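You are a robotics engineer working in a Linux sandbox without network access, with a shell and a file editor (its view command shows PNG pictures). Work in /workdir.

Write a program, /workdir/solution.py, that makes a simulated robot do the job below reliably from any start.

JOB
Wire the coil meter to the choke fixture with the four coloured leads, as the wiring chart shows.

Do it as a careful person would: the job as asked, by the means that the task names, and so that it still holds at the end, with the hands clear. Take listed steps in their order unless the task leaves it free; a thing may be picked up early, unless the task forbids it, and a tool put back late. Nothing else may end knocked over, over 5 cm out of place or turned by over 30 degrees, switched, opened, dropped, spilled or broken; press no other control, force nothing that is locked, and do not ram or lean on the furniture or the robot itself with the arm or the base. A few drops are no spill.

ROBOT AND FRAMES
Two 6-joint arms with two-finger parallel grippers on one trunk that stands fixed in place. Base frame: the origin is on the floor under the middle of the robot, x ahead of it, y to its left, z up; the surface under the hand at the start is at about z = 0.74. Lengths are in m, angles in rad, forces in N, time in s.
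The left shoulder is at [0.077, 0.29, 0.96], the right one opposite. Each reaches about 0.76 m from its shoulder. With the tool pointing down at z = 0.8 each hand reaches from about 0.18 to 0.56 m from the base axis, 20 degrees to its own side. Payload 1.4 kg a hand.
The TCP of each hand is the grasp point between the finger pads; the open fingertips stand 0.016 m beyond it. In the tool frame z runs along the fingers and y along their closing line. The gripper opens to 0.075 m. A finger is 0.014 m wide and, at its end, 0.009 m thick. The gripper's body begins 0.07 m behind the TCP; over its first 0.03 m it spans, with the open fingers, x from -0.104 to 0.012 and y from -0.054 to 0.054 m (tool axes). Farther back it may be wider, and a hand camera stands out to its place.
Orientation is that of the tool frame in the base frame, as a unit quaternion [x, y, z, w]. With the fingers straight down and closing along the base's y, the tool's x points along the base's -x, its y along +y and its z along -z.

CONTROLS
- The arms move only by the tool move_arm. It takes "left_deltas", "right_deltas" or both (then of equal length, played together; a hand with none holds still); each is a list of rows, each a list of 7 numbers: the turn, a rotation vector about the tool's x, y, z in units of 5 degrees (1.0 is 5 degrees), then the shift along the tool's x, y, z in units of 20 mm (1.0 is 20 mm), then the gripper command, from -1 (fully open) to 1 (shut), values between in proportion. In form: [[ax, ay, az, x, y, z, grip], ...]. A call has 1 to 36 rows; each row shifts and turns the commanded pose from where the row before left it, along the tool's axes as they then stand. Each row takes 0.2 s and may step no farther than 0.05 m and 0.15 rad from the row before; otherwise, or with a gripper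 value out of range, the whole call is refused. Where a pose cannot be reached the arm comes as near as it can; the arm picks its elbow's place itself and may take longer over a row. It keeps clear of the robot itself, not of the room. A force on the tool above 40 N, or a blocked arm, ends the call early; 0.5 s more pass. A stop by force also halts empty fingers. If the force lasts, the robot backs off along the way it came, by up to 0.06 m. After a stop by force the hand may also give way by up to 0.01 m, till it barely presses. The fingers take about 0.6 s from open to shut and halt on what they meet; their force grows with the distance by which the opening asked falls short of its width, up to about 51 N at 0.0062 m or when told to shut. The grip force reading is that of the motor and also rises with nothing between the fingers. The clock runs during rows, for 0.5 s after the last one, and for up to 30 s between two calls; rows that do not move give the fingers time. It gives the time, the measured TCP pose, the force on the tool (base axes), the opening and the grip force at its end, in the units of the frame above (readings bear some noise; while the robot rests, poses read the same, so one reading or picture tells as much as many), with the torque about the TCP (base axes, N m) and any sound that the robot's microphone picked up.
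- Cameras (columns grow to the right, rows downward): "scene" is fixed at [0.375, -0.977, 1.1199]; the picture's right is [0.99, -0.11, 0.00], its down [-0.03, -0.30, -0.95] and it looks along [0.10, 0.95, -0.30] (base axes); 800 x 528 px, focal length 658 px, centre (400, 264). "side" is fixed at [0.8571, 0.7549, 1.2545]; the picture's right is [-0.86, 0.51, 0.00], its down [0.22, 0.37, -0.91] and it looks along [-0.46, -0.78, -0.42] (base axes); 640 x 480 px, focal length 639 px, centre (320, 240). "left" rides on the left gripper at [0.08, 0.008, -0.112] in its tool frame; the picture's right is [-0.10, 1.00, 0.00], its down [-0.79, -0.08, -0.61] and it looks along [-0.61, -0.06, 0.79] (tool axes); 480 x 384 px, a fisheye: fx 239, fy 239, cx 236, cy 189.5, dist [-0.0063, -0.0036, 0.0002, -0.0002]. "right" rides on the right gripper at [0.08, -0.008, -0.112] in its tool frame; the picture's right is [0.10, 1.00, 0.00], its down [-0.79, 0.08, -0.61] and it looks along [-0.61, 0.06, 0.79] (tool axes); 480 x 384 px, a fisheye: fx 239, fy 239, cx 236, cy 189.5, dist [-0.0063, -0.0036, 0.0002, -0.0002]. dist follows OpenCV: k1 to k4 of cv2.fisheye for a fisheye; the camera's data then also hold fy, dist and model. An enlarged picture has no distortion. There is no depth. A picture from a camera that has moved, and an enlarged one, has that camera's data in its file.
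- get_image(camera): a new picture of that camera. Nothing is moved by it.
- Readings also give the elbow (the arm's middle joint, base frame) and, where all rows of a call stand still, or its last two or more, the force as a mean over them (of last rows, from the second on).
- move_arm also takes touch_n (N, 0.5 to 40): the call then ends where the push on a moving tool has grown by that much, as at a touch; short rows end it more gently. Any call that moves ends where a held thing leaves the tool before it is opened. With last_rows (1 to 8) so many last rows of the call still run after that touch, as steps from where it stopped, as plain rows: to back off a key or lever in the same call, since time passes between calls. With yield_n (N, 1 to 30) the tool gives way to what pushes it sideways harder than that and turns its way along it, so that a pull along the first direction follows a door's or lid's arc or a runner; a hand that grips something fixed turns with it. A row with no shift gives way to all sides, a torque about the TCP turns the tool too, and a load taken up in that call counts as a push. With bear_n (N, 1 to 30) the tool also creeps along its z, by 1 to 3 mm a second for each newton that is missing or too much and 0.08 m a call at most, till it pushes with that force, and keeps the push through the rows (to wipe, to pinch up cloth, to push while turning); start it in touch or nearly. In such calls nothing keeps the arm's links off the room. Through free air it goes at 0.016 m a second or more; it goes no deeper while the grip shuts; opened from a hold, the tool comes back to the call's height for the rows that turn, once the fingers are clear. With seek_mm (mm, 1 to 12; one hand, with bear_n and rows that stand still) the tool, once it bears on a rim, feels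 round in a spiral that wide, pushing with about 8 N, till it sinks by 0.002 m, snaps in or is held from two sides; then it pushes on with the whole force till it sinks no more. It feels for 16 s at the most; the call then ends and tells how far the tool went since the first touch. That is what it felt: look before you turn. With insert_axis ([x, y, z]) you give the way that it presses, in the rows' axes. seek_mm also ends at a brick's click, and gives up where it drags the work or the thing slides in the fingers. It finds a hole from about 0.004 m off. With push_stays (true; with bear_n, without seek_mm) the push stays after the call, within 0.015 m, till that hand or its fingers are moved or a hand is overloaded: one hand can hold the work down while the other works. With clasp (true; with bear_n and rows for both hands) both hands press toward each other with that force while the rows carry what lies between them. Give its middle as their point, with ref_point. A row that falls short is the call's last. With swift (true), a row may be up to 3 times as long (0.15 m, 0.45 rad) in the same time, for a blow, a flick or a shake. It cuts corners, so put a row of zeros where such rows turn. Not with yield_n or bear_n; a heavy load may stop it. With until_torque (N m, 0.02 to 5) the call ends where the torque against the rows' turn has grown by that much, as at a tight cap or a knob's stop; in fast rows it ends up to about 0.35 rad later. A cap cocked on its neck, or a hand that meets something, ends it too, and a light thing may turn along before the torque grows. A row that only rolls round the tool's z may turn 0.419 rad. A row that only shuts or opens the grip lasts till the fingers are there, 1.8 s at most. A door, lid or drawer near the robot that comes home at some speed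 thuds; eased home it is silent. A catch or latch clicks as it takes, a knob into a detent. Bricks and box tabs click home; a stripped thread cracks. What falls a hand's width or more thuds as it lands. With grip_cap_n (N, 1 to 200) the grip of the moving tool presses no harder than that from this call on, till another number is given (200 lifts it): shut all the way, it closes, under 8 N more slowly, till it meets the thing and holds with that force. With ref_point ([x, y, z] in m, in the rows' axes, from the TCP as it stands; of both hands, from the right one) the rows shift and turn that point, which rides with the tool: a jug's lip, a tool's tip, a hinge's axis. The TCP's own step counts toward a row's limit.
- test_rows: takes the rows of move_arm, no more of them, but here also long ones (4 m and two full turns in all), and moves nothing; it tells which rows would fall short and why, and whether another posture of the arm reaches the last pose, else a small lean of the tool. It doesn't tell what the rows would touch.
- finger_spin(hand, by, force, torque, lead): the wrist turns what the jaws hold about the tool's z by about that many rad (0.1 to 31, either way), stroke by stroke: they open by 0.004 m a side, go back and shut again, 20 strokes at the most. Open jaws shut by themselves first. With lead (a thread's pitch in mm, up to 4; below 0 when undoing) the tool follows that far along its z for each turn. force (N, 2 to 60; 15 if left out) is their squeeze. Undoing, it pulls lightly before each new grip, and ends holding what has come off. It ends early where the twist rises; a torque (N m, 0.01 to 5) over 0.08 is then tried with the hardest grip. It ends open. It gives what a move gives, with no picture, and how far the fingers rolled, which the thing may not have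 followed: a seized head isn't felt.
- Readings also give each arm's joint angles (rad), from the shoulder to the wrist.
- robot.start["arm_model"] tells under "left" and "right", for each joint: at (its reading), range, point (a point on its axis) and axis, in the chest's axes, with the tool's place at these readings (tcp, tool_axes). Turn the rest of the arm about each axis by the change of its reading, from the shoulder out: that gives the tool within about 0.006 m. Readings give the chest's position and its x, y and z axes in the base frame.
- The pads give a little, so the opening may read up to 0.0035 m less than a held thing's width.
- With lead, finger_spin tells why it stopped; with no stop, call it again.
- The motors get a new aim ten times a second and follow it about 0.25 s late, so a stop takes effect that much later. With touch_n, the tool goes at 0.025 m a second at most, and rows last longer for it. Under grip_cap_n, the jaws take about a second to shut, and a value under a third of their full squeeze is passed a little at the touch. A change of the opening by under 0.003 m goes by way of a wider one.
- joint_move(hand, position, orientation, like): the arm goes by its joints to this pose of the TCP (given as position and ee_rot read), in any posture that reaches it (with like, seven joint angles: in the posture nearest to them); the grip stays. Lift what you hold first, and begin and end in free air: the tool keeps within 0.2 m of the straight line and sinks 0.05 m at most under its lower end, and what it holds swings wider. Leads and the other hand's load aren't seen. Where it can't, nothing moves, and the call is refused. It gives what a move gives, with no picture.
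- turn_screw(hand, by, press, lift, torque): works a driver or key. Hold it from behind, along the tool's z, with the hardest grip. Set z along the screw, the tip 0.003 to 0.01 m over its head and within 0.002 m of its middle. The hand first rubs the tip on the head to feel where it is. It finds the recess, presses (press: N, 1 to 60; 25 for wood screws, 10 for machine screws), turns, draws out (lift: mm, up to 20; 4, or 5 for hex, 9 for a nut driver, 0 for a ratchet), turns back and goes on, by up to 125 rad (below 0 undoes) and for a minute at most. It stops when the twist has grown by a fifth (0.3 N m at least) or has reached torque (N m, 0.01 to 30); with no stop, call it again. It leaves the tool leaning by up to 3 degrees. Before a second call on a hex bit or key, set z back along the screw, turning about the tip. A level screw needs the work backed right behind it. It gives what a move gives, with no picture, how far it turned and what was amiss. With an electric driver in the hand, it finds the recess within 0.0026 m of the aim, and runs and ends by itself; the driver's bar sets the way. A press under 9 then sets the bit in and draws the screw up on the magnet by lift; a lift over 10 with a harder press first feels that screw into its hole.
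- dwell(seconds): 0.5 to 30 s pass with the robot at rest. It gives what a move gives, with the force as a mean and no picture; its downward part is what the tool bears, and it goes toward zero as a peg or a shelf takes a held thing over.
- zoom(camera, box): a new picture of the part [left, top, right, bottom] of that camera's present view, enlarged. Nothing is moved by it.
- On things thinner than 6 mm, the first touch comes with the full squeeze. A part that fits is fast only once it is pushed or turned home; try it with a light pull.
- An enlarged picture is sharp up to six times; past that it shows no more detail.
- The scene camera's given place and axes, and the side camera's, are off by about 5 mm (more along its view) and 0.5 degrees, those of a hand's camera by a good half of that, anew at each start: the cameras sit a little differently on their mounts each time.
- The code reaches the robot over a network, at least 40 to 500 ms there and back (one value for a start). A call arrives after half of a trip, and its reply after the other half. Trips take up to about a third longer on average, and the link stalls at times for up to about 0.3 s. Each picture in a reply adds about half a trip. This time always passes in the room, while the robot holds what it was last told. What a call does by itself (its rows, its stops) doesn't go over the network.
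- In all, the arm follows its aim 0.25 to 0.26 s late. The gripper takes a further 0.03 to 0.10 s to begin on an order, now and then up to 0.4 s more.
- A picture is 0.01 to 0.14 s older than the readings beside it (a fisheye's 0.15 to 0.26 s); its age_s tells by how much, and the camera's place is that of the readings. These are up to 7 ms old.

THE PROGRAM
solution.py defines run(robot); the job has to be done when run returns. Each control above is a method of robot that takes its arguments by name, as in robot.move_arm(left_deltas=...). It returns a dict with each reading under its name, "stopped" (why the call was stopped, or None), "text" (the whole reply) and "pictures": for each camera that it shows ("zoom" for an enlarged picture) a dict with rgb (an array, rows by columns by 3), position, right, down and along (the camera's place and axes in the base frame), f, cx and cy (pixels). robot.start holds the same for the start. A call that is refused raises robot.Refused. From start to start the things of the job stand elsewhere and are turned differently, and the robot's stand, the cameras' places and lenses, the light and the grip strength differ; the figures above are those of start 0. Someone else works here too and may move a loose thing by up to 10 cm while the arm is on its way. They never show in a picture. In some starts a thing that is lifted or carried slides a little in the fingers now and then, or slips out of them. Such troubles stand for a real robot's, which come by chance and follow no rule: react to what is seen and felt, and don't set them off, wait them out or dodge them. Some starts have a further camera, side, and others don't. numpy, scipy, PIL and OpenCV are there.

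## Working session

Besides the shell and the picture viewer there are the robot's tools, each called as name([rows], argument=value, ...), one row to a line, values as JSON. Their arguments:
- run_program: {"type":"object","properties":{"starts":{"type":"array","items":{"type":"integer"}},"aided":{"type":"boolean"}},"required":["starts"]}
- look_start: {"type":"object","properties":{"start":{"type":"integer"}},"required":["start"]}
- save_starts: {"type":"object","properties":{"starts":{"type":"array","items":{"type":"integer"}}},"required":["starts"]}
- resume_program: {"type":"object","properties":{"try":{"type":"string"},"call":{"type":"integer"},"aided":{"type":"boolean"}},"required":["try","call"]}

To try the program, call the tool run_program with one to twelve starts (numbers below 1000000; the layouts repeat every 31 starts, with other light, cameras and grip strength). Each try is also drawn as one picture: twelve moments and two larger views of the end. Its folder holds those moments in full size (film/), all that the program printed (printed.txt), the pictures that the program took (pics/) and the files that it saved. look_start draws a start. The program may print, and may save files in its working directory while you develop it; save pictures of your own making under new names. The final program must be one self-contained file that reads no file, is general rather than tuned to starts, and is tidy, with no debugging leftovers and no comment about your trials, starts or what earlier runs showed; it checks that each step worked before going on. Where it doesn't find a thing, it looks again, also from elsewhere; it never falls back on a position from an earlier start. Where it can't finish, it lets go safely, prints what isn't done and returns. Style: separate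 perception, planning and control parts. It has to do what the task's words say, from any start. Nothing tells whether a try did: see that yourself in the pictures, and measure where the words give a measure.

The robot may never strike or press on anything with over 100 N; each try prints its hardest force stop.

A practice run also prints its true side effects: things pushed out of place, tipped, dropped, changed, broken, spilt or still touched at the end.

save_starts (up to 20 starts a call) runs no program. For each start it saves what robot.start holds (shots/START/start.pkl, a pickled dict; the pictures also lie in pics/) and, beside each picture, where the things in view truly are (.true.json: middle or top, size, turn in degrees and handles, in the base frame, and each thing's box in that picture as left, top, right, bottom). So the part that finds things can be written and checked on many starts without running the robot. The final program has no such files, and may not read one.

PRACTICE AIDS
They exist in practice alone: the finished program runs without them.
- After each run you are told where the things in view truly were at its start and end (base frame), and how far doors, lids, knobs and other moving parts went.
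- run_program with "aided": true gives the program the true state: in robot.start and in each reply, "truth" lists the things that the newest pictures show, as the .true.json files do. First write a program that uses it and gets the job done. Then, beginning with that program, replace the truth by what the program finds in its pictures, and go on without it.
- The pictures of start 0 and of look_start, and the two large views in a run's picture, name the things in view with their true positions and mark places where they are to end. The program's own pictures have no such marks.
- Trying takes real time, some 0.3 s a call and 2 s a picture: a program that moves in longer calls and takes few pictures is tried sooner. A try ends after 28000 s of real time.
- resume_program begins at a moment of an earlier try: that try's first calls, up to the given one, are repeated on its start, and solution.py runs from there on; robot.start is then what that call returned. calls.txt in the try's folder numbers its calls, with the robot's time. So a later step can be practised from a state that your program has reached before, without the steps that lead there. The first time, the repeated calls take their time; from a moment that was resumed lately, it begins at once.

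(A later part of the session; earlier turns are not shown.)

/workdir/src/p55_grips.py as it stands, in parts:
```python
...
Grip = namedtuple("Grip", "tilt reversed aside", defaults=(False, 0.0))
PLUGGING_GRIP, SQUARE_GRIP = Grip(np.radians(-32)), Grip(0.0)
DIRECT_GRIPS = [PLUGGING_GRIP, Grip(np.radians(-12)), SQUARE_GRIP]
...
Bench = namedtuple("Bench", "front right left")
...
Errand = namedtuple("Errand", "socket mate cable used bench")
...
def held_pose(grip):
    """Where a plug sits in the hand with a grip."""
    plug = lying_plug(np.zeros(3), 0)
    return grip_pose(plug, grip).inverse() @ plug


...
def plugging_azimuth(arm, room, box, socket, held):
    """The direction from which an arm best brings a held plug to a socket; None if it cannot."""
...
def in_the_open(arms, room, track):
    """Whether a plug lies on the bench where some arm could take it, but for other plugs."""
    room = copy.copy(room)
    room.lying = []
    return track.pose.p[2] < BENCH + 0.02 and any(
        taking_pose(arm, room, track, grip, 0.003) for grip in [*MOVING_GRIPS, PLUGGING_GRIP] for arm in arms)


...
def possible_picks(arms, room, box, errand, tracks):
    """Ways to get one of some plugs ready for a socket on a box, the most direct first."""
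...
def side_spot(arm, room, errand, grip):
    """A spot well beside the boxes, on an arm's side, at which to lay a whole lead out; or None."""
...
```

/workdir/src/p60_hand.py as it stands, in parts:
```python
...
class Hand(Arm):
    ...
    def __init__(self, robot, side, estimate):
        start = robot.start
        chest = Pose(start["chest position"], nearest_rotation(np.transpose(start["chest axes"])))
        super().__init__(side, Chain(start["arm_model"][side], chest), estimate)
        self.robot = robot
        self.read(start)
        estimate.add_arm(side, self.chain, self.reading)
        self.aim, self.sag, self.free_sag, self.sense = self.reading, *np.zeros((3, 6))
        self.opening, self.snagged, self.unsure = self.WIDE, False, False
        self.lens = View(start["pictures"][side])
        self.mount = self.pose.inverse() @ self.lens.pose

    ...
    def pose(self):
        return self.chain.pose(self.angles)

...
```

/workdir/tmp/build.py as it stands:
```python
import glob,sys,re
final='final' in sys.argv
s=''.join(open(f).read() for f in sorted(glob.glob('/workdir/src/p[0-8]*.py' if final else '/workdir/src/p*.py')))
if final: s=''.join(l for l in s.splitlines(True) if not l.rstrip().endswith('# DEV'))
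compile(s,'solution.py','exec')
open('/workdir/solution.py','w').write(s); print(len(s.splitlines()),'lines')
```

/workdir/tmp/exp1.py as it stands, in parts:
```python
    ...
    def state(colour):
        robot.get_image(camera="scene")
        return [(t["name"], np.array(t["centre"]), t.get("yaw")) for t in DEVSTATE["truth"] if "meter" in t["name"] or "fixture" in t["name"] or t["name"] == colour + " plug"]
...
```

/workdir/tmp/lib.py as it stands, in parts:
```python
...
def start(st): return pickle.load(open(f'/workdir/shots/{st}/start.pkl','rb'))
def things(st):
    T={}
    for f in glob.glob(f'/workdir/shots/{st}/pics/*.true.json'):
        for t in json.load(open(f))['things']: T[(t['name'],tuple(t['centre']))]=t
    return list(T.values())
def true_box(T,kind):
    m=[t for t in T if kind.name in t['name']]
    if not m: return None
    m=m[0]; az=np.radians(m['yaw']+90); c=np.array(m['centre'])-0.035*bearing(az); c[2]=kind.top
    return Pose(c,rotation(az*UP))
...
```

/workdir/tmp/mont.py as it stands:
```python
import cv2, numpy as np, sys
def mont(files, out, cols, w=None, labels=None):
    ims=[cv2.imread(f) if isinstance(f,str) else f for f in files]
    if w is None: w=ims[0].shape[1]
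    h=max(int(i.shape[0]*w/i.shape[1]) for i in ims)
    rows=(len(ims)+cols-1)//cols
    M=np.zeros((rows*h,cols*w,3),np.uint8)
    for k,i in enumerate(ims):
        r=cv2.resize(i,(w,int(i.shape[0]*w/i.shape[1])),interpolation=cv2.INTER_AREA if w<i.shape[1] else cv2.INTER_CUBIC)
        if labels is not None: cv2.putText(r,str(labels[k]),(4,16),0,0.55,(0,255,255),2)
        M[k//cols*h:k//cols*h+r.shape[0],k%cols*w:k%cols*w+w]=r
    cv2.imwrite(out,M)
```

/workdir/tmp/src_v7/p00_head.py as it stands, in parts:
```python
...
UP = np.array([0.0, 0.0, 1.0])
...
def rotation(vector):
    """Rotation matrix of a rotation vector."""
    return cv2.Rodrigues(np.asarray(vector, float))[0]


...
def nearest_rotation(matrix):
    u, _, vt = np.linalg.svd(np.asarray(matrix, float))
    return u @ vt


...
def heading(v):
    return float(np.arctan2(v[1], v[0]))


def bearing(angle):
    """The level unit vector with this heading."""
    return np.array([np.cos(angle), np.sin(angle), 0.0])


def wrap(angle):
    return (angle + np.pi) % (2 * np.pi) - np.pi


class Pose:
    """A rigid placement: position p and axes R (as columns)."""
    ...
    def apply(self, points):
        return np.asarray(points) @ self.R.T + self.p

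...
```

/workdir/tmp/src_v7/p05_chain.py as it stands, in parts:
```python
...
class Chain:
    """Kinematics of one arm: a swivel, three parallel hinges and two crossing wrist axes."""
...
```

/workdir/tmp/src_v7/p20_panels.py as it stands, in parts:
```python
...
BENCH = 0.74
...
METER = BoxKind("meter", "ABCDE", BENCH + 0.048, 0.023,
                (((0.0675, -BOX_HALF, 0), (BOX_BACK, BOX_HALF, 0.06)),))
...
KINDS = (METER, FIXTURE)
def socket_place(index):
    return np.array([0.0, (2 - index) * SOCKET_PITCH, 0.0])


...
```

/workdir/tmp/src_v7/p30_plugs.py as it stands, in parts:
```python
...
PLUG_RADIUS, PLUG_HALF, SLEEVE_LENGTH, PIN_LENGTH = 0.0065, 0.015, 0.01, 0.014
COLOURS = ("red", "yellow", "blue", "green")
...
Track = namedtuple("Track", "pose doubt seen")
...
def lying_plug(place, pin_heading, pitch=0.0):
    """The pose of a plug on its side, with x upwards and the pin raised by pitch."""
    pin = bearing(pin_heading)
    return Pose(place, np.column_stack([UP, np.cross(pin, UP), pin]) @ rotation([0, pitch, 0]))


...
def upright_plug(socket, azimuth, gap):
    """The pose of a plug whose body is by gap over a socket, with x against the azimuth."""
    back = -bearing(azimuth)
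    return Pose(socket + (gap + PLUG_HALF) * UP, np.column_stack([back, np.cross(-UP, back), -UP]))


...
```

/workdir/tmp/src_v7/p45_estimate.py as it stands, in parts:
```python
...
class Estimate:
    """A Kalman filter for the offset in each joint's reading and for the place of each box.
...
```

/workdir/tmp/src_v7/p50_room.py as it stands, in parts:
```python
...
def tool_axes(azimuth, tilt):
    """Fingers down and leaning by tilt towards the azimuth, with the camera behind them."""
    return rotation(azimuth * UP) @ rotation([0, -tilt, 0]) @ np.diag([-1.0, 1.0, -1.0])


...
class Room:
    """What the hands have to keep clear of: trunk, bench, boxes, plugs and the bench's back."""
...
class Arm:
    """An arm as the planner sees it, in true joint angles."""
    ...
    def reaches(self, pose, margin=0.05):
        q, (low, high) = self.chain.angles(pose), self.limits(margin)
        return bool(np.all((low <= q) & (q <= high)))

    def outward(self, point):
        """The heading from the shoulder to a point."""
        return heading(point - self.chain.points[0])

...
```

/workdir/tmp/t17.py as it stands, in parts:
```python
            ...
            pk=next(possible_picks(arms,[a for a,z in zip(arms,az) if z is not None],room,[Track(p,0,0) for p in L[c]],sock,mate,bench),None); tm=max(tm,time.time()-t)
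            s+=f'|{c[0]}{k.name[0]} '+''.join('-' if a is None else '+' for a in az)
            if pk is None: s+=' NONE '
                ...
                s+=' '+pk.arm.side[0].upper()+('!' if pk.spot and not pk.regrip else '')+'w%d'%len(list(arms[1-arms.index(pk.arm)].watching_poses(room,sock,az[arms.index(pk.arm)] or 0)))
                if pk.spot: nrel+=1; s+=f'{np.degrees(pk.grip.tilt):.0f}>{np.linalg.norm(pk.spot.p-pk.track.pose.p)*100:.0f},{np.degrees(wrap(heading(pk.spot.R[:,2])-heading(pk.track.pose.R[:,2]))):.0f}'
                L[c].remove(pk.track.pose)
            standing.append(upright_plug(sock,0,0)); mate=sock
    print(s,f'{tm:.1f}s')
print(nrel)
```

```bash
cd /workdir; cat src/p75_handling.py
```

```text
# ======================================================================
# Control: taking and laying down
# ======================================================================

class Handling:
    """One hand's work with the loose plugs of one lead."""

    def __init__(self, cell, hand, colour):
        self.cell, self.hand, self.colour = cell, hand, colour
        self.held = None

    def take(self, track, grip):
        """Grip a lying plug; False if that failed."""
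        cell, hand = self.cell, self.hand
        cell.forget(self.colour, track)
        room, more = cell.room(self.colour), 2 * abs(grip.aside)
        plug = taking_pose(hand, room, track, grip, 0.001) or levelled(track.pose)
        hand.opening = more + next((
            opening for opening in (0.03, 0.024)
            if opening + more <= hand.WIDE
            and room.clearance(grip_pose(plug, grip), opening + more, room.lying + room.boxes) > 0.003), 0.019)
        cell.travel(hand, grip_pose(plug, grip, 0.04))
        return self.close_on(widened(track, [0.001, 0.005, 0.005], [0.12, 0.05]), grip)

    def close_on(self, track, grip):
        """Set the open fingers down round a plug, guided by the camera, and shut them."""
        hand, room, resting = self.hand, self.cell.room(self.colour), False
        for step in range(7):
            view = hand.look(track.pose.p, 0.075)
            seen = sight_plug(view, self.colour, track, hand.fingers)
            plug = seen and taking_pose(hand, room, seen, grip, -0.002, 0.5)
            if plug is None:
                break
            track, pose, goal = seen, hand.pose, grip_pose(plug, grip)
            while not (step or grip.aside) and hand.opening > 0.02 and leads_beside(view, plug, hand.opening):
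                hand.opening -= 0.0055
            play = hand.opening / 2 - PLUG_RADIUS - abs(grip.aside)
            above, aside, along = np.abs(plug.local(pose.p) - plug.local(goal.p))
            askew = pose.gap(goal)[1]
            note("take", resting, along * 1e3, aside * 1e3, above * 1e3, askew * 57.3, plug.p, angle_between(plug.R[:, 2], track.pose.R[:, 2]) * 57.3, truth(self.colour))  # DEV
            astride = resting and aside < play + 0.001
            if astride and aside < 0.003 and along < 0.003 + 0.001 * step and askew < 0.3:
                opening = hand.opening
                hand.ease(0)
                if hand.holds_plug and (grip.aside or hand.width < 2.1 * PLUG_RADIUS):
                    self.held = squared(pose.inverse() @ levelled(track.pose))
                    return True
                hand.set_opening(max(opening, PASSING_OPENING))
                break
            if astride:
                hand.glide(goal.shifted(0.003 * UP))
            if astride or (not resting and aside < 0.7 * play and askew < 0.1 and above < 0.025):
                resting = hand.touch_down(goal)
                rise = hand.pose.p[2] - goal.p[2]
                if rise > 0.008:
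                    break
                track, resting = track._replace(pose=track.pose.shifted(resting * rise * UP)), True
            else:
                resting = False
                if not hand.glide(goal.shifted(0.016 * UP)):
                    break
            track = widened(track, [0.0003, 0.002, 0.003], [0.08, 0.05])
        self.cell.remember(self.colour, [track])
        hand.glide(hand.pose.shifted(0.03 * UP))
        return False

    def take_cable(self, hold, grip):
        """Grip the cable where it lies on the bench; False if that failed."""
        hand = self.hand
        hand.opening = 0.018
        self.cell.travel(hand, grip_pose(hold, grip, 0.04))
        for _ in range(2):
            hold = cable_at(hand.look(hold.p, 0.09), self.colour, hold)
            if hold is None or not hand.glide(grip_pose(hold, grip, 0.016)):
                return False
        hand.touch_down(grip_pose(hold, grip))
        hand.ease(0)
        note("CABLE", hold.p, hand.pose.p, hand.width * 1e3)  # DEV
        if hand.width < 0.0007:
            self.let_go()
        return hand.opening == 0

    def drag(self, place, grip, length):
        """Lift the held cable until its plug hangs, and lay it down backwards so that the plug trails."""
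        tool = grip_pose(place, grip, 0.004)
        self.cell.carry(self.hand, tool.shifted(length * (UP + 0.6 * place.R[:, 2])), tool, height=length + 0.03)
        self.let_go(length)

    def hoist(self, anchor, mate, spot, grip):
        """Draw the held lead out from under or beside a box, and lay its plug on a spot.

        The other hand holds the far side of the box down, and feels if the box comes along.
        """
        cell, hand, tool = self.cell, self.hand, grip_pose(spot, grip)
        helper, kind = cell.other(hand), cell.box_near(anchor)
        rest = cell.hold_down(helper, kind)

        def held_back():
            helper.read(hand.reply)
            note("HELPER", (helper.pose.p - rest) * 1e3, helper.force)  # DEV
            return hand.force[2] < -MOST_PULL or np.linalg.norm(helper.pose.p - rest) > 0.025

        onward = run_in(hand, cell.room(), tool, spot.R[:, 2])
        freed = hand.carry(hoisting_path(hand, hand.pose, anchor, mate, cell.bench.front, onward), held_back, 0.06)
        if freed:
            hand.touch_down(tool)
        helper.glide(helper.pose.shifted(0.04 * UP))
        helper.opening = helper.WIDE
        self.let_go()
        cell.estimate.loosen()
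        cell.locate_box(kind, [hand])
        return freed

    def spread(self):
        """Push apart two plugs that are held side by side on the bench."""
        hand, down = self.hand, self.hand.pose
        hand.set_opening(hand.width + 0.007)
        hand.glide(down.shifted(0.02 * UP), pace=0.3)
        hand.set_opening(0)
        hand.touch_down(down.shifted(0.004 * UP))
        hand.set_opening(0.04)

    def set_down(self, spot, grip):
        """Bring the held plug down on a spot, still holding it; False if it did not get there."""
        cell, hand = self.cell, self.hand
        tool = grip_pose(spot, grip)
        if not hand.holds_plug or not cell.carry(hand, *run_in(hand, cell.room(), tool, spot.R[:, 2])):
            return False
        hand.touch_down(tool)
        return hand.holds_plug

    def let_go(self, length=0.0):
        """Open the fingers and lift them off; the plug should be this far from them towards the robot."""
        hand = self.hand
        place = on_bench(hand.pose.p) - [0.7 * length, 0, 0]
        self.cell.remember(self.colour, [expected(lying_plug(place, np.pi), [0.01] * 3, [1, 1])])
        hand.ease(max(hand.width, PASSING_OPENING))
        hand.glide(hand.pose.shifted(0.03 * UP))

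    def regrip(self, grip):
        """Change to the square grip on a plug just set down, swivelling it against the bench."""
        hand = self.hand
        plug = levelled(hand.pose @ held_pose(grip))
        hand.swivel([grip_pose(plug, Grip(tilt)) for tilt in np.linspace(grip.tilt, -0.08, 6)], plug.p, -3 * UP)
        self.held = held_pose(SQUARE_GRIP)
        note("REGRIP", hand.width * 1e3, hand.pose.p - grip_pose(plug, SQUARE_GRIP).p)  # DEV


# ======================================================================
# Control: plugging in
# ======================================================================

class Plugging:
    """One hand's work at one socket, with the other hand's camera watching from the side."""

    def __init__(self, cell, hand, colour, kind):
        self.cell, self.hand, self.colour, self.kind = cell, hand, colour, kind
        self.watcher = cell.other(hand)
        self.azimuth = self.held = self.socket = self.watching_poses = None

    def aim_for(self, held):
        """Choose the direction from which to plug in with this grip; False if there is none."""
        cell = self.cell
        self.held, self.socket = held, cell.socket(self.colour, self.kind)
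        self.azimuth = plugging_azimuth(self.hand, cell.room(self.colour, self.kind),
                                        cell.estimate.box(self.kind), self.socket, held)
        return self.azimuth is not None

    def tool_over(self, height):
        return plugging_pose(self.socket, self.azimuth, self.held, height)

    def look(self, by_labels=False):
        """The hand's own close view of the socket, and the box in it (None if it is not there)."""
        cell, kind = self.cell, self.kind
        box = cell.estimate.box(kind)
        plate = cell.socket(self.colour, kind) + box.R @ [BOX_FRONT, 0, -kind.plate]
        view, box = cell.view_of_box(self.hand, kind, 0.42 * (plate + self.hand.pose.p) + 0.16 * box.p,
                                     0.15, by_labels)
        if box is not None:
            self.socket = cell.socket(self.colour, kind, box)
        return view, box

    def watch(self):
        """The watching hand's close view of the socket, placed in the box's frame; or None."""
        view, box = self.cell.view_of_box(self.watcher, self.kind, self.socket + 0.015 * UP, 0.17, False)
        return box and view.placed(box.inverse() @ view.pose)

    def move_watcher(self):
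        pose = next(self.watching_poses, None)
        note("watcher", pose and pose.p)  # DEV
        return pose is not None and self.cell.cross(self.watcher, pose)

    def measure_held(self, by_labels):
        """Find where the plug is in the hand, by both cameras; False if the socket is not seen.

        A plug that is held by the very fingertips need not be square between them.
        """
        hand, side_view = self.hand, self.watch()
        view, box = self.look(by_labels)
        if box is None:
            if by_labels or side_view is None:
                return False
            box, self.socket = self.cell.estimate.box(self.kind), self.cell.socket(self.colour, self.kind)
        fingers = Fingers(Pose(np.zeros(3)), hand.width)
        track = side_view and sight_plug(side_view.placed(hand.pose.inverse() @ box @ side_view.pose), self.colour,
                                         expected(self.held, [0.004, 0.0006, 0.004], [0.015, 0.25]), fingers, 0.5)
        if track is None and self.move_watcher():
            return self.measure_held(False)
        track = track or expected(self.held, [0.0003, 0.0006, 0.003], [0.015, 0.01])
        if held_pose(PLUGGING_GRIP).local(track.pose.p)[0] < -0.003:
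            track = widened(track, [0, 0.001, 0], [0.06, 0])
        track = sight_plug(view.placed(hand.mount), self.colour, track, fingers, 0.45) or track
        self.held = track.pose
        return True

    def straighten(self, tip):
        """Set the tip of a slanting plug into the socket, and swivel the plug upright about it."""
        hand, height = self.hand, tip[2] - self.socket[2]
        if height > -0.0015:
            hand.press(tip, [(height + 0.002, 0), (height + 0.003, 2.5)])
        self.held = straightened(self.held)
        hand.swivel([self.tool_over(-0.005)], self.socket, -3 * (UP + bearing(self.azimuth)))

    def push_in(self, tip):
        """Push the plug down to the socket's first stop, gently until its tip has found the hole."""
        height = tip[2] - self.socket[2]
        depth = height + PIN_LENGTH - FIRST_STOP
        stages = [(height + 0.002, 0), (height + 0.005, 1.5), (depth, 3.5), (depth + 0.002, STAND_FORCE)]
        self.hand.press(tip, [stage for stage in stages if stage[0] > 0], depth)

    def stand(self):
        """Bring the held plug into the socket until it stands there; False if that failed."""
        hand, room = self.hand, self.cell.room(self.colour, self.kind)
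        self.watching_poses = itertools.islice(self.watcher.watching_poses(room, self.socket, self.azimuth), 0, 9, 3)
        self.move_watcher()
        misses, pushed, tolerance = 0, False, 0.001
        for step in range(18):
            if not hand.holds_plug or not self.measure_held(step == 0):
                return False
            tip = tip_of(hand.pose @ self.held)
            height, miss = tip[2] - self.socket[2], np.linalg.norm((tip - self.socket)[:2])
            lean = angle_between((hand.pose @ straightened(self.held)).R[:, 2], -UP)
            entered = height < -0.003 or (height < -0.0015 and miss < 0.0015)
            note("stand", self.colour, self.kind.name, "tip", (tip - self.socket) @ rotation(self.azimuth * UP) * 1e3, "lean", (hand.pose @ self.held).R[:, 2] @ rotation(self.azimuth * UP)[:, :2] * 57.3, "held", held_pose(PLUGGING_GRIP).local(self.held.p) * 1e3, slant(self.held) * 57.3, truth(self.colour))  # DEV
            if height < -0.007:
                return True
            if pushed and not entered:
                misses, pushed = misses + 1, False
                hand.glide(hand.pose.shifted(0.005 * UP))
                if misses == 3:
                    return False
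            elif entered or (height < 0.006 and miss < tolerance and lean < 0.06):
                pushed = slant(self.held) < (0.05 if pushed else 0.13)
                if pushed:
                    self.push_in(tip)
                else:
                    self.straighten(tip)
            elif can_plug(hand, room, self.socket, self.azimuth, self.held) or self.aim_for(self.held):
                hand.settle(self.tool_over(0.012 if height > 0.025 else 0.003))
                tolerance = min(tolerance + 0.00015, 0.002)
            else:
                return False
        return False

    def come_to(self):
        """Bring the open hand before the plug that stands in the socket; False if it cannot get there."""
        if not self.aim_for(held_pose(PLUGGING_GRIP)):
            return False
        self.hand.opening = PASSING_OPENING
        self.cell.travel(self.hand, self.tool_over(0.01).shifted(-0.03 * bearing(self.azimuth)))
        return self.look(by_labels=True)[1] is not None

    def pull_out(self):
        """Grip the plug in the socket and draw it out; False if the hand does not get it."""
        hand = self.hand
        for _ in range(3):
            hand.glide(self.tool_over(FIRST_STOP - PIN_LENGTH))
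            self.look()
            if hand.pose.gap(self.tool_over(FIRST_STOP - PIN_LENGTH))[0] < 0.002:
                break
        hand.set_opening(0)
        level, out = hand.pose.p[2], False
        for force in UNPLUG_FORCE * np.array([1, 1.2, 1.4]):
            if hand.holds_plug and not out:
                hand.press(self.socket, [(-0.002, -0.5 * force), (-0.004, -force)], hand.pose.p[2] - level - 0.022)
                out = hand.pose.p[2] > level + 0.013
                note("PULL", force, (hand.pose.p[2] - level) * 1e3, hand.force, hand.width)  # DEV
        if not (out and hand.holds_plug):
            hand.ease(PASSING_OPENING)
            hand.glide(hand.pose.shifted(0.015 * UP - 0.035 * bearing(self.azimuth)))
            self.cell.inspect(self.kind)
            return False
        del self.cell.standing[self.colour, self.kind]
        hand.glide(hand.pose.shifted(0.03 * UP))
        return True

    def press_home(self):
        """Grip the standing plug steeply and press it until it snaps in."""
        hand, room = self.hand, self.cell.room(self.colour, self.kind)
        forces = iter((HOME_FORCE, 1.3 * HOME_FORCE, 1.6 * HOME_FORCE))
        gap, moves = FIRST_STOP, 0
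        grip = homing_pose(hand, room, self.socket, self.azimuth)
        grip = grip and grip.shifted(-self.socket)
        while grip and moves < 8:
            goal = grip.shifted(self.socket)
            miss = goal.local(hand.pose.p)
            note("home", self.colour, self.kind.name, gap * 1e3, miss * 1e3, truth(self.colour))  # DEV
            if moves == 0 or abs(miss[1]) > 0.0015 or np.linalg.norm(miss) > 0.004:
                hand.glide(goal)
                moves += 1
            else:
                force = next(forces, None)
                if force is None:
                    break
                hand.set_opening(0)
                if hand.holds_plug:
                    hand.press(self.socket, [(0.5 * gap, 0.5 * force), (gap, force)], gap)
                hand.set_opening(PASSING_OPENING)
            view, box = self.look()
            gap = box and standing_gap(view, self.colour, self.socket, hand.fingers)
            if gap is None or gap < SEATED_GAP:
                break
        hand.glide(hand.pose.shifted(0.015 * UP - 0.035 * bearing(self.azimuth)))
        note("DONE", self.colour, self.kind.name, gap and gap * 1e3, truth(self.colour))  # DEV
        self.cell.standing[self.colour, self.kind] = FIRST_STOP if gap is None else gap
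```

```bash
cd /workdir; cat src/p80_job.py src/p90_dev.py; cat tmp/lib.py
```

```text
# ======================================================================
# Control: the job
# ======================================================================

class Job:
    """The steps of the job."""

    def __init__(self, cell):
        self.cell = cell
        self.failed, self.used, self.misses = [], [], 0
        self.middle = np.mean([cell.estimate.box(kind).p[1] for kind in KINDS])
        self.homes = {colour: np.mean([track.pose.p[1] for track in cell.lying[colour]] or [self.middle])
                      for colour in COLOURS}
        self.order = sorted(COLOURS, key=self.rank)

    def rank(self, colour):
        """Free leads go from the outside in, and leave room for caught ones, whose side goes first."""
        aside = self.homes[colour] - self.middle
        side_waits = not any(aside * (self.homes[other] - self.middle) > 0 for other in self.cell.caught)
        return (side_waits, 1, abs(aside)) if colour in self.cell.caught else (side_waits, 0, -abs(aside))

    def boxes_for(self, colour):
        """The boxes, the one nearer to where a lead first lay first."""
        return sorted(KINDS, key=lambda kind: abs(self.cell.estimate.box(kind).p[1] - self.homes[colour]))

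    def hands_for(self, colour):
        """The hands, the one on the side where a lead first lay first."""
        return sorted(self.cell.hands, key=lambda hand: hand.sign * (self.middle - self.homes[colour]))

    def undone(self):
        return [(colour, kind) for colour in self.order for kind in self.boxes_for(colour)
                if self.cell.standing.get((colour, kind), 1) > SEATED_GAP]

    def errand(self, colour, kind):
        cell = self.cell
        return Errand(cell.socket(colour, kind), cell.mate(colour, kind), cell.cables[colour], self.used, cell.bench)

    def untried(self, picks):
        """The first of some picks that has not failed before; or None."""
        return next((pick for pick in picks if not any(
            (pick.arm, pick.grip) == (old.arm, old.grip)
            and np.linalg.norm(pick.track.pose.p - old.track.pose.p) < 0.012 for old in self.failed)), None)

    def take(self, colour, picks):
        """Grip a plug by the first untried one of some picks: that pick, and its handling if it worked."""
        pick = self.untried(picks)
        if pick is None:
            return None, None
        note("PICK", colour, pick.arm.side, pick.track.pose.p, heading(pick.track.pose.R[:, 2]) * 57.3, round(pick.grip.tilt * 57.3), "rev" * pick.grip.reversed, "regrip" * pick.regrip, pick.spot and (pick.spot.p, heading(pick.spot.R[:, 2]) * 57.3), truth(colour))  # DEV
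        handling = Handling(self.cell, pick.arm, colour)
        if handling.take_cable(pick.track.pose, pick.grip) if pick.length else handling.take(pick.track, pick.grip):
            self.misses = 0
            return pick, handling
        self.failed.append(pick)
        self.misses += 1
        return pick, None

    def draw_out(self, colour, kind, tracks):
        """Lift a lead clear of what holds it, and lay it out in the open; False if there is no way to try."""
        cell, errand, anchor = self.cell, self.errand(colour, kind), self.cell.caught.get(colour)
        note("DRAW", colour, anchor)  # DEV
        if anchor is not None:
            tracks = sorted(tracks, key=lambda track: abs(levelled(track.pose).local(anchor)[1]))
        pick, handling = self.take(colour, hoisting_picks(self.hands_for(colour), cell.room(colour), errand, tracks))
        if handling:
            anchor = on_bench(pick.track.pose.p) if anchor is None else anchor
            if handling.hoist(anchor, errand.mate, pick.spot, pick.grip):
                cell.caught.pop(colour, None)
            elif pick.arm.snagged:
                self.failed.append(pick)
        return pick is not None

    def unplug(self, colour, kind):
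        """Pull a lead's one plugged end out again, and lay the lead out in the open."""
        cell = self.cell
        note("UNPLUG", colour, kind.name, truth(colour))  # DEV
        for hand in self.hands_for(colour):
            plugging = Plugging(cell, hand, colour, kind)
            spot = side_spot(hand, cell.room(colour), self.errand(colour, kind), PLUGGING_GRIP)
            if spot and plugging.come_to():
                if plugging.pull_out():
                    anchor = cell.caught.pop(colour, on_bench(hand.pose.p))
                    Handling(cell, hand, colour).hoist(anchor, None, spot, PLUGGING_GRIP)
                return

    def drag(self, colour, kind, _):
        """Bring a plug into the open by its cable; False if there is no way to try."""
        cell = self.cell
        for track in cell.lying[colour]:
            place = track.pose.apply([0, 0, -0.06])
            hand = next((h for h in cell.hands_near(place) if cell.go_to_see(h, place, 0.3)), None)
            if hand:
                cell.notice_leads(hand.look())
            note("DRAG", colour, track.pose.p, [(h.p, w) for h, w in cable_holds(cell.cables[colour], track.pose.p)])  # DEV
            pick, handling = self.take(colour, dragging_picks(
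                cell.hands_near(place), cell.room(colour), self.errand(colour, kind),
                cable_holds(cell.cables[colour], track.pose.p)))
            if handling:
                cell.forget(colour, track)
                handling.drag(pick.spot, pick.grip, pick.length)
            if pick:
                return True
        return False

    def spread(self, colour, _, tracks):
        """Push a plug and its close neighbour apart; False if there is no way to try."""
        note("SPREAD", colour)  # DEV
        pick, handling = self.take(colour, spreading_picks(self.cell.hands, self.cell.room(colour), tracks))
        if handling:
            handling.spread()
            handling.let_go()
        return pick is not None

    def plug_in(self, handling, kind):
        """Plug in the held plug, or else lay it down in a new way."""
        cell, hand, colour = self.cell, handling.hand, handling.colour
        plugging, origin = Plugging(cell, hand, colour, kind), levelled(hand.pose @ handling.held)
        self.used.append(origin)
        if not (plugging.aim_for(handling.held) and cell.carry(hand, plugging.tool_over(0.035))):
            handling.let_go()
        elif plugging.stand():
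            hand.set_opening(PASSING_OPENING)
            plugging.press_home()
        else:
            hand.glide(hand.pose.shifted(0.03 * UP))
            room, grip = cell.room(colour), Grip(PLUGGING_GRIP.tilt + np.clip(slant(plugging.held), 0, 1))
            spots = laying_spots(room, self.errand(colour, kind), origin)
            handling.set_down(next((spot for spot in spots if can_take(hand, room, spot, grip, 0.008)), origin), grip)
            handling.let_go()
            cell.locate_box(kind, [hand])

    def bring(self, colour, kind, tracks):
        """Take a loose plug to its socket on a box, or a step towards that; False if there is no way to try."""
        cell = self.cell
        pick, handling = self.take(colour, possible_picks(cell.hands, cell.room(colour), cell.estimate.box(kind),
                                                          self.errand(colour, kind), tracks))
        if handling:
            pick.arm.snagged = False
            self.used += [pick.spot] if pick.spot else []
            if pick.spot and not (handling.set_down(pick.spot, pick.grip) and pick.regrip):
                handling.let_go()
            else:
                if pick.regrip:
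                    handling.regrip(pick.grip)
                self.plug_in(handling, kind)
            if pick.arm.snagged:
                culprit = cell.estimate.box(cell.box_near(pick.track.pose.p))
                cell.caught[colour] = nearest_foot(culprit, pick.track.pose.apply([0, 0, -0.1]))
        return pick is not None

    def connect(self, colour, kind):
        """Bring a loose end of a lead into its socket on a box; False if that did not come about.

        The first end goes in only once the second lies where it can be taken afterwards.
        """
        cell = self.cell
        self.failed, self.used, self.misses = [], [], 0
        for count in range(8):
            if (colour, kind) in cell.standing:
                break
            tracks = cell.locate_plugs(colour)
            freeing = [self.spread, self.drag] if count % 2 else [self.drag, self.spread]
            steps = [*freeing, self.bring] if self.misses == 2 else [self.bring, *freeing]
            open_ends = sum(in_the_open(cell.hands, cell.room(colour), track) for track in tracks)
            note("END", colour, kind.name, len(tracks), open_ends)  # DEV
            if colour in cell.caught or (count < 3 and cell.loose_count(colour) == 2 > open_ends):
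                steps.insert(0, self.draw_out)
            if not any(step(colour, kind, tracks) for step in steps):
                break
        note("NOPICK", colour, kind.name, truth(colour)) if (colour, kind) not in self.cell.standing else 0  # DEV
        return (colour, kind) in cell.standing

    def wire(self, colour):
        """Bring both ends of a lead into their sockets; where that fails, lay it out and begin again."""
        cell, kinds = self.cell, self.boxes_for(colour)
        for count in range(3):
            plugged = [kind for kind in kinds if (colour, kind) in cell.standing]
            if count and plugged:
                self.unplug(colour, plugged[0])
            elif count:
                self.draw_out(colour, kinds[0], cell.locate_plugs(colour))
            if all(self.connect(colour, kind) for kind in kinds):
                return

    def press_again(self, colour, kind):
        """Go back to a plug that stands in its socket but is not home."""
        for hand in self.cell.hands_near(self.cell.socket(colour, kind)):
            plugging = Plugging(self.cell, hand, colour, kind)
            if plugging.come_to():
                return plugging.press_home()

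    def work(self):
        """Plug everything in and inspect it, and go over what is amiss again."""
        for _ in range(4):
            for colour, kind in self.undone():
                if (colour, kind) in self.cell.standing:
                    self.press_again(colour, kind)
            for colour in self.order:
                self.wire(colour)
            for kind in KINDS:
                self.cell.inspect(kind)
            if not self.undone():
                return


def run(robot):
    robot = Recorder(robot)  # DEV
    cell, job = Cell(robot), None
    try:
        cell.survey()
        resumed(cell, robot)  # DEV
        job = Job(cell)
        dev_job(job)  # DEV
        job.work()
    except (CannotFinish, robot.Refused) as trouble:
        print("Stopped early:", trouble)
    for hand in cell.hands:
        if hand.opening == 0:
            hand.set_opening(PASSING_OPENING)
        if hand in cell.unparked:
            cell.park(hand)
    if job is None:
        print("Not done: no lead is plugged in.")
    for colour, kind in job.undone() if job else ():
        print(f"Not done: the {colour} lead is not home in socket "
              f"{kind.sockets[cell.wiring[colour][kind]]} of the {kind.name}.")
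    print("cpu", int(time.process_time()))  # DEV


import time, pickle, sys
np.set_printoptions(precision=3, suppress=True, linewidth=250)
LIMIT = 1000
RESUME = 51
FORCE_UNPLUG = False
STOP_AFTER = None
DEVSTATE = {"calls": 0, "truth": [], "log": None, "clock": 0}


def _short(x):
    if isinstance(x, (float, np.floating)):
        return f"{x:.3f}" if abs(x) < 2 else f"{x:.1f}"
    if isinstance(x, np.ndarray):
        return "[" + " ".join(f"{v:.3f}" if np.abs(x).max() < 1.3 else f"{v:.1f}" for v in x.ravel()) + "]"
    if isinstance(x, (list, tuple)):
        return "(" + " ".join(map(_short, x)) + ")"
    return str(x)


def note(*a):
    if DEVSTATE["log"] is None:
        DEVSTATE["log"] = open("log.txt", "w")
    print(f"#{DEVSTATE['calls']} {DEVSTATE['clock']:.0f}s", *map(_short, a), file=DEVSTATE["log"], flush=True)


def odd(reply):
    return [l for l in reply["text"].split("\n") if not l.startswith(("left_", "right_", "chest", "clock", "left joints", "right joints", "truth"))] or ""


def truth(colour):
    return [(np.array(t["centre"]), t.get("yaw"), t.get("tilt")) for t in DEVSTATE["truth"] if t["name"] == colour + " plug"]


def record(hand, view):
    with open("views.pkl", "ab") as f:
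        pickle.dump(dict(call=DEVSTATE["calls"], side=hand.side, p=view.pose.p, R=view.pose.R, reading=hand.reading, state=hand.estimate.state.copy(),
                         mount=(hand.mount.p, hand.mount.R), width=hand.width, truth=DEVSTATE["truth"]), f)


class Recorder:
    def __init__(self, robot):
        self._robot, self.start, self.Refused = robot, robot.start, robot.Refused
        self.resumed = "arm_model" not in robot.start or robot.start.get("clock", 0) > 3
        if self.resumed:
            saved = pickle.load(open(f"/workdir/shots/{RESUME}/start.pkl", "rb"))
            self.start = {**saved, **robot.dwell(seconds=0.5)}
            self.start["pictures"] = {**saved["pictures"], **{side: robot.get_image(camera=side)["pictures"][side] for side in ("left", "right")}}

    def __getattr__(self, name):
        def call(**kw):
            reply = getattr(self._robot, name)(**kw)
            DEVSTATE["calls"] += 1
            if DEVSTATE["calls"] == LIMIT:
                raise CannotFinish("dev limit")
            DEVSTATE["clock"] = reply.get("clock", DEVSTATE["clock"])
            if reply.get("pictures") and "truth" in reply:
                DEVSTATE["truth"] = reply["truth"]
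            return reply
        return call


def resumed(cell, robot):
    if robot.resumed:
        for kind in KINDS:
            for colour in COLOURS:
                cell.standing[colour, kind] = 0.004
            cell.inspect(kind)
        for colour in COLOURS:
            if cell.loose_count(colour) < 2:
                cell.caught.pop(colour, None)
            cell.remember(colour, [])
        note("standing", [(c, k.name) for c, k in cell.standing])


def dev_job(job):
    if FORCE_UNPLUG:
        colour = job.order[0]
        kind = job.boxes_for(colour)[0]
        if job.connect(colour, kind):
            job.unplug(colour, kind)
    if job.cell.robot.resumed:
        job.homes = {"red": -0.3, "green": -0.4, "blue": 0.3, "yellow": 0.4}
        job.order = ["blue"]
import sys,pickle,json,time,glob,os
sys.path.insert(0,'/workdir/tmp')
exec(''.join(open(f).read() for f in sorted(glob.glob('/workdir/src/p[0-8]*.py'))))
np.set_printoptions(precision=3,suppress=True,linewidth=200)
from mont import mont
def start(st): return pickle.load(open(f'/workdir/shots/{st}/start.pkl','rb'))
def things(st):
    T={}
    for f in glob.glob(f'/workdir/shots/{st}/pics/*.true.json'):
        for t in json.load(open(f))['things']: T[(t['name'],tuple(t['centre']))]=t
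    return list(T.values())
def true_box(T,kind):
    m=[t for t in T if kind.name in t['name']]
    if not m: return None
    m=m[0]; az=np.radians(m['yaw']+90); c=np.array(m['centre'])-0.035*bearing(az); c[2]=kind.top
    return Pose(c,rotation(az*UP))
def dots(v,px,col=(255,0,255),im=None,k=1):
    if im is None: im=cv2.resize(v.rgb.clip(0,255).astype(np.uint8)[:,:,::-1].copy(),None,fx=k,fy=k,interpolation=cv2.INTER_CUBIC)
    for p in (np.asarray(px).reshape(-1,2)+.5)*k-.5:
        if np.abs(p).max()<1e4: cv2.circle(im,tuple(np.round(p*16).astype(int).tolist()),14,col,-1,cv2.LINE_AA,4)
    return im
def note(*a): print(*[round(x,3) if isinstance(x,float) else x for x in a])
class Run:
    def __init__(s,name):
        s.dir=glob.glob(f'/workdir/runs/*{name}')[0] if not os.path.isdir(f'/workdir/runs/{name}') else f'/workdir/runs/{name}'
        calls=[int(l.split()[0]) for l in open(s.dir+'/calls.txt') if l.split()[-1] in ('zoom','get_image')]
        files=sorted([f for f in glob.glob(s.dir+'/pics/*.png') if not os.path.basename(f).startswith('000')],key=lambda f:int(os.path.basename(f).split('_')[0]))
        s.files=dict(zip(calls,files)); s.rec={}
        with open(s.dir+'/views.pkl','rb') as f:
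            while True:
                try: r=pickle.load(f)
                except EOFError: break
                s.rec[r['call']]=r
        s.log=open(s.dir+'/log.txt').read().split('\n')
    def img(s,n): return cv2.imread(s.files[n])
    def view(s,n):
        d=json.load(open(s.files[n][:-4]+'.json')); d['rgb']=s.img(n)[:,:,::-1]
        v=View(d)
        if n in s.rec: v.pose=Pose(s.rec[n]['p'],s.rec[n]['R'])
        return v
    def tool(s,n): r=s.rec[n]; return Pose(r['p'],r['R'])@Pose(*r['mount']).inverse()
    def show(s,ns,out='a.png',cols=4,scale=1.0):
        T=[]
        for n in ns:
            n=min((k for k in s.files if k>=n),default=max(s.files)); im=s.img(n); cv2.putText(im,str(n),(5,25),0,.9,(255,0,255),2); T.append(cv2.resize(im,None,fx=scale,fy=scale,interpolation=cv2.INTER_AREA))
        mont(T,'/workdir/tmp/'+out,cols)
```

```bash
cd /workdir/tmp; cat > t43.py <<'EOF'
from lib import *
W={'red':(0,1),'yellow':(1,0),'blue':(3,3),'green':(4,4)}
D4=float(sys.argv[1]) if len(sys.argv)>1 else -0.08
nrel=0
for st in range(31):
    d=start(st); T=things(st); chest=Pose(d['chest position'],nearest_rotation(np.array(d['chest axes']).T)); E=Estimate(); E.state[[3,9]]=D4
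    arms=[Arm(s,Chain(d['arm_model'][s],chest),E) for s in ('left','right')]
    boxes={k:true_box(T,k) for k in KINDS}; m=boxes[METER].p; bench=Bench(m[0]-.215,m[1]-.63,m[1]+.4)
    L={c:[] for c in COLOURS}
    for t in T:
        if 'plug' in t['name']:
            h=np.radians(t['yaw']-90); p=np.array(t['centre'])+-0.003*bearing(h); p[2]=BENCH+PLUG_RADIUS; L[t['name'].split()[0]].append(lying_plug(p,h))
    standing=[]; s=f'{st:2d} {m[0]:.2f} '; t0=time.time(); tm=0
    room=Room(boxes); s+=''.join('.' if in_the_open(arms,room,Track(p,0,0)) else c[0] for c in COLOURS for p in L[c])
    t1=time.time()
    for a in arms:
        for g in (PLUGGING_GRIP,Grip(np.radians(24))):
            q=side_spot(a,room,Errand(m,None,np.zeros((0,3)),[],bench),g)
            s+=' %.2f/%.2f'%((q.p[0]-bench.front,q.p[1]-m[1]) if q else (9,9))
        if q:
            ok=[any(a.reaches(Pose(pl,tool_axes(a.outward(pl),t)@rotation(a.sign*min(5*(pl[2]-BENCH-.14),1.5)*UP))) for t in np.arange(.4,1.9,.1)) for pl in [np.array([bench.front+b,q.p[1]-i*a.sign,BENCH+r]) for b,i,r in ((.16,.06,.6),(.27,.04,.25))]]
            s+=' '+''.join('+' if o else '-' for o in ok)
    s+=' %.1fs'%(time.time()-t1)
    for c in ('green','red','yellow','blue'):
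        mate=None
        for k in (KINDS if c in('yellow','blue') else KINDS[::-1]):
            sock=boxes[k].apply(socket_place(W[c][KINDS.index(k)]))
            room=Room(boxes,standing,[p for v in L.values() for p in v]); t=time.time()
            az=[[plugging_azimuth(a,room,boxes[k],sock,held_pose(g)) for g in DIRECT_GRIPS] for a in arms]
            t=time.time()
            pk=next(possible_picks(arms,room,boxes[k],Errand(sock,mate,np.zeros((0,3)),[],bench),[Track(p,0,0) for p in L[c]]),None); tm=max(tm,time.time()-t)
            s+=f'|{c[0]}{k.name[0]} '+''.join(str(sum(z is not None for z in a)) for a in az)
            if pk is None: s+=' NONE '
            else:
                s+=' '+pk.arm.side[0].upper()+('!' if pk.spot and not pk.regrip else '')+f'{np.degrees(pk.grip.tilt):.0f}'
                if pk.spot: nrel+=1; s+=f'>{np.linalg.norm(pk.spot.p-pk.track.pose.p)*100:.0f},{np.degrees(wrap(heading(pk.spot.R[:,2])-heading(pk.track.pose.R[:,2]))):.0f}'
                L[c].remove(pk.track.pose)
            standing.append(upright_plug(sock,0,0)); mate=sock
    print(s,f'{tm:.1f}s')
print(nrel)
EOF
time python t43.py
```

```text
 0 0.45 ........ 0.10/0.36 0.10/0.36 ++ 0.07/-0.57 0.10/-0.57 ++ 0.1s|gf 33 R-32|gm 33 R-32|rf 33 R-12|rm 33 R-12|ym 33 L-32|yf 33 L-32|bm 33 L-32|bf 33 L-12 0.1s
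 1 0.45 ........ 0.10/0.36 0.10/0.36 ++ 0.07/-0.57 0.10/-0.57 ++ 0.1s|gf 33 R-32|gm 33 R-32|rf 33 R-12|rm 33 R-12|ym 33 L-12|yf 33 L-12|bm 33 L0|bf 33 L12>3,0 0.3s
 2 0.40 ........ 0.10/0.36 0.10/0.36 ++ 0.10/-0.57 0.10/-0.60 ++ 0.1s|gf 33 R-32|gm 33 R-32|rf 33 R-12|rm 33 L!12>1,80|ym 33 L-32|yf 33 L-32|bm 33 L-32|bf 33 L-32 2.1s
 3 0.50 ........ 0.07/0.36 0.10/0.36 ++ 0.04/-0.57 0.10/-0.57 ++ 0.1s|gf 33 R-32|gm 33 R-32|rf 33 R-32|rm 33 R-32|ym 33 L-12|yf 33 L-12|bm 33 L-12|bf 33 L0 0.1s
 4 0.50 ........ 0.06/0.36 0.10/0.36 ++ 0.10/-0.57 0.10/-0.57 ++ 0.1s|gf 33 R-32|gm 33 R-12|rf 33 R-32|rm 33 R-12|ym 33 L-32|yf 33 L-32|bm 33 L-12|bf 33 L12>5,-6 0.2s
 5 0.50 ........ 0.07/0.36 0.10/0.36 ++ 0.04/-0.57 0.10/-0.57 ++ 0.1s|gf 33 R-32|gm 33 R-32|rf 33 R-32|rm 33 R-12|ym 33 L-32|yf 33 L-32|bm 33 L-32|bf 33 L-12 0.1s
 6 0.50 ........ 0.07/0.36 0.10/0.36 ++ 0.07/-0.60 0.10/-0.57 ++ 0.1s|gf 03 R-12|gm 33 R-12|rf 33 R-12|rm 33 R0|ym 33 L-12|yf 33 L-12|bm 33 L-32|bf 33 L-32 0.2s
 7 0.50 ........ 0.07/0.36 0.10/0.36 ++ 0.06/-0.54 0.10/-0.57 ++ 0.1s|gf 33 R-32|gm 33 R-32|rf 33 R-12|rm 33 R-12|ym 33 L-32|yf 33 L-32|bm 33 L12>4,7|bf 33 L12>6,7 0.3s
 8 0.50 ........ 0.06/0.36 0.10/0.36 ++ 0.06/-0.60 0.10/-0.57 ++ 0.1s|gf 03 R-12|gm 33 R-12|rf 33 R-32|rm 33 R-32|ym 33 L-12|yf 33 L-12|bm 33 L-32|bf 33 L-32 0.2s
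 9 0.45 ........ 0.10/0.36 0.10/0.36 ++ 0.10/-0.57 0.10/-0.57 ++ 0.1s|gf 33 R-12|gm 33 R-12|rf 33 R-12|rm 33 R0|ym 33 L-32|yf 33 L-32|bm 33 L-32|bf 33 L-32 0.1s
10 0.40 ........ 0.10/0.36 0.10/0.36 ++ 0.10/-0.57 0.10/-0.57 ++ 0.1s|gf 33 R-32|gm 33 R-32|rf 33 R-32|rm 33 R-32|ym 33 L-32|yf 33 L-32|bm 33 L-32|bf 33 L-12 0.1s
11 0.40 ........ 0.10/0.36 0.10/0.36 ++ 0.10/-0.57 0.16/-0.57 ++ 0.1s|gf 33 R-32|gm 33 R-32|rf 33 R-12|rm 30 L0|ym 33 L-32|yf 33 L-32|bm 33 L-32|bf 33 L-32 0.2s
12 0.45 ........ 0.10/0.36 0.10/0.36 ++ 0.07/-0.57 0.10/-0.57 ++ 0.1s|gf 33 R-12|gm 33 R-12|rf 33 R-32|rm 33 R-32|ym 33 L-12|yf 33 L-12|bm 33 L-32|bf 33 L0 0.1s
13 0.45 ........ 0.10/0.36 0.10/0.36 ++ 0.10/-0.57 0.10/-0.57 ++ 0.1s|gf 03 R-12|gm 33 R-12|rf 33 R-12|rm 33 R-12|ym 33 L-12|yf 33 L-12|bm 33 L-12|bf 33 L0 0.2s
14 0.45 ........ 0.09/0.36 0.10/0.36 ++ 0.09/-0.57 0.10/-0.57 ++ 0.1s|gf 33 R-32|gm 33 R-32|rf 33 R-32|rm 33 R-32|ym 33 L-12|yf 33 L-12|bm 33 L12>4,18|bf 33 L12>1,33 0.3s
15 0.45 ........ 0.09/0.36 0.10/0.36 ++ 0.10/-0.57 0.10/-0.57 ++ 0.1s|gf 33 R-32|gm 33 R-32|rf 33 R-32|rm 33 R-12|ym 33 L-32|yf 33 L-32|bm 33 L-12|bf 33 L-12 0.1s
16 0.45 ........ 0.09/0.33 0.10/0.36 ++ 0.10/-0.57 0.10/-0.57 ++ 0.1s|gf 33 R-32|gm 33 R-32|rf 33 R-32|rm 33 R-32|ym 33 L-12|yf 33 L-12|bm 33 L12>4,-4|bf 33 L12>4,12 0.3s
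17 0.50 ........ 0.06/0.36 0.10/0.36 ++ 0.10/-0.57 0.10/-0.57 ++ 0.1s|gf 03 R-12|gm 33 R-12|rf 33 R-12|rm 33 R-12|ym 33 L-12|yf 33 L0|bm 33 L12>5,7|bf 03 R12>4,7 0.3s
18 0.45 ........ 0.10/0.36 0.10/0.36 ++ 0.09/-0.57 0.10/-0.57 ++ 0.1s|gf 33 R-32|gm 33 R-32|rf 33 R-32|rm 33 R-32|ym 33 L-32|yf 33 L-32|bm 33 L-12|bf 33 L0 0.1s
19 0.55 ........ 0.10/0.36 0.10/0.36 ++ 0.06/-0.60 0.10/-0.57 ++ 0.2s|gf 33 R-12|gm 33 R0|rf 33 R-32|rm 30 L24>8,-5|ym 30 L-12|yf 33 L-12|bm 30 L12>4,26|bf 33 L12>5,11 0.3s
20 0.45 ........ 0.10/0.36 0.10/0.36 ++ 0.07/-0.57 0.10/-0.57 ++ 0.1s|gf 33 R-32|gm 33 R-32|rf 33 R-12|rm 33 R0|ym 33 L-12|yf 33 L-12|bm 33 L-32|bf 33 L0 0.2s
21 0.40 ........ 0.10/0.36 0.10/0.36 ++ 0.10/-0.60 0.10/-0.60 ++ 0.1s|gf 33 R-32|gm 33 R-32|rf 33 R-32|rm 33 R-32|ym 33 L-12|yf 33 L-12|bm 33 L-32|bf 33 L-12 0.1s
22 0.40 ........ 0.10/0.36 0.10/0.36 ++ 0.10/-0.57 0.16/-0.57 ++ 0.1s|gf 33 R-32|gm 33 R-32|rf 33 R-12|rm 30 R!0>12,12|ym 33 L-32|yf 33 L-32|bm 33 L-32|bf 33 L-12 0.9s
23 0.50 ........ 0.09/0.36 0.10/0.36 ++ 0.06/-0.57 0.10/-0.57 ++ 0.1s|gf 33 R-12|gm 33 R-12|rf 33 R-32|rm 30 L12>6,-8|ym 30 L-12|yf 33 L-12|bm 32 L-12|bf 33 L-12 0.2s
24 0.50 ........ 0.09/0.36 0.10/0.36 ++ 0.06/-0.57 0.10/-0.57 ++ 0.1s|gf 33 R-32|gm 33 L-12|rf 33 L-12|rm 30 L-12|ym 30 L-32|yf 33 L-12|bm 32 L-12|bf 33 L-12 0.1s
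25 0.50 ........ 0.07/0.36 0.10/0.36 ++ 0.07/-0.60 0.10/-0.57 ++ 0.1s|gf 33 R-32|gm 33 R-32|rf 33 R-32|rm 33 R-32|ym 33 L-32|yf 33 L-32|bm 33 L-32|bf 33 L-12 0.1s
26 0.50 ........ 0.06/0.36 0.10/0.36 ++ 0.10/-0.60 0.10/-0.60 ++ 0.1s|gf 03 R-12|gm 33 R0|rf 33 R-12|rm 33 R-12|ym 33 L-32|yf 33 L-12|bm 33 L-12|bf 03 L!12>16,7 0.7s
27 0.45 ........ 0.09/0.33 0.10/0.36 ++ 0.10/-0.60 0.10/-0.60 ++ 0.1s|gf 33 R-32|gm 33 R-32|rf 33 R-32|rm 33 R-32|ym 33 L-32|yf 33 L-32|bm 33 L-12|bf 33 L-12 0.1s
28 0.45 ........ 0.09/0.36 0.10/0.36 ++ 0.10/-0.57 0.10/-0.57 ++ 0.1s|gf 33 R-32|gm 33 R-32|rf 33 R-32|rm 30 L24>7,2|ym 30 L-12|yf 33 L-12|bm 33 L0|bf 33 L0 0.2s
29 0.50 ........ 0.07/0.36 0.10/0.36 ++ 0.04/-0.57 0.10/-0.57 ++ 0.1s|gf 33 R-12|gm 33 R-12|rf 33 R-12|rm 33 R-12|ym 33 L-12|yf 33 L-12|bm 33 L-12|bf 33 L-12 0.1s
30 0.45 ........ 0.09/0.36 0.10/0.36 ++ 0.09/-0.57 0.10/-0.57 ++ 0.1s|gf 33 R-32|gm 33 R-32|rf 33 R-12|rm 33 R-12|ym 33 L-32|yf 33 L-32|bm 33 L-12|bf 33 L-12 0.1s
18
real	0m49.318s
user	0m47.840s
sys	0m0.260s
```

```bash
cd /workdir; python tmp/build.py; cp -r src tmp/src_v8
```

```text
2642 lines
```

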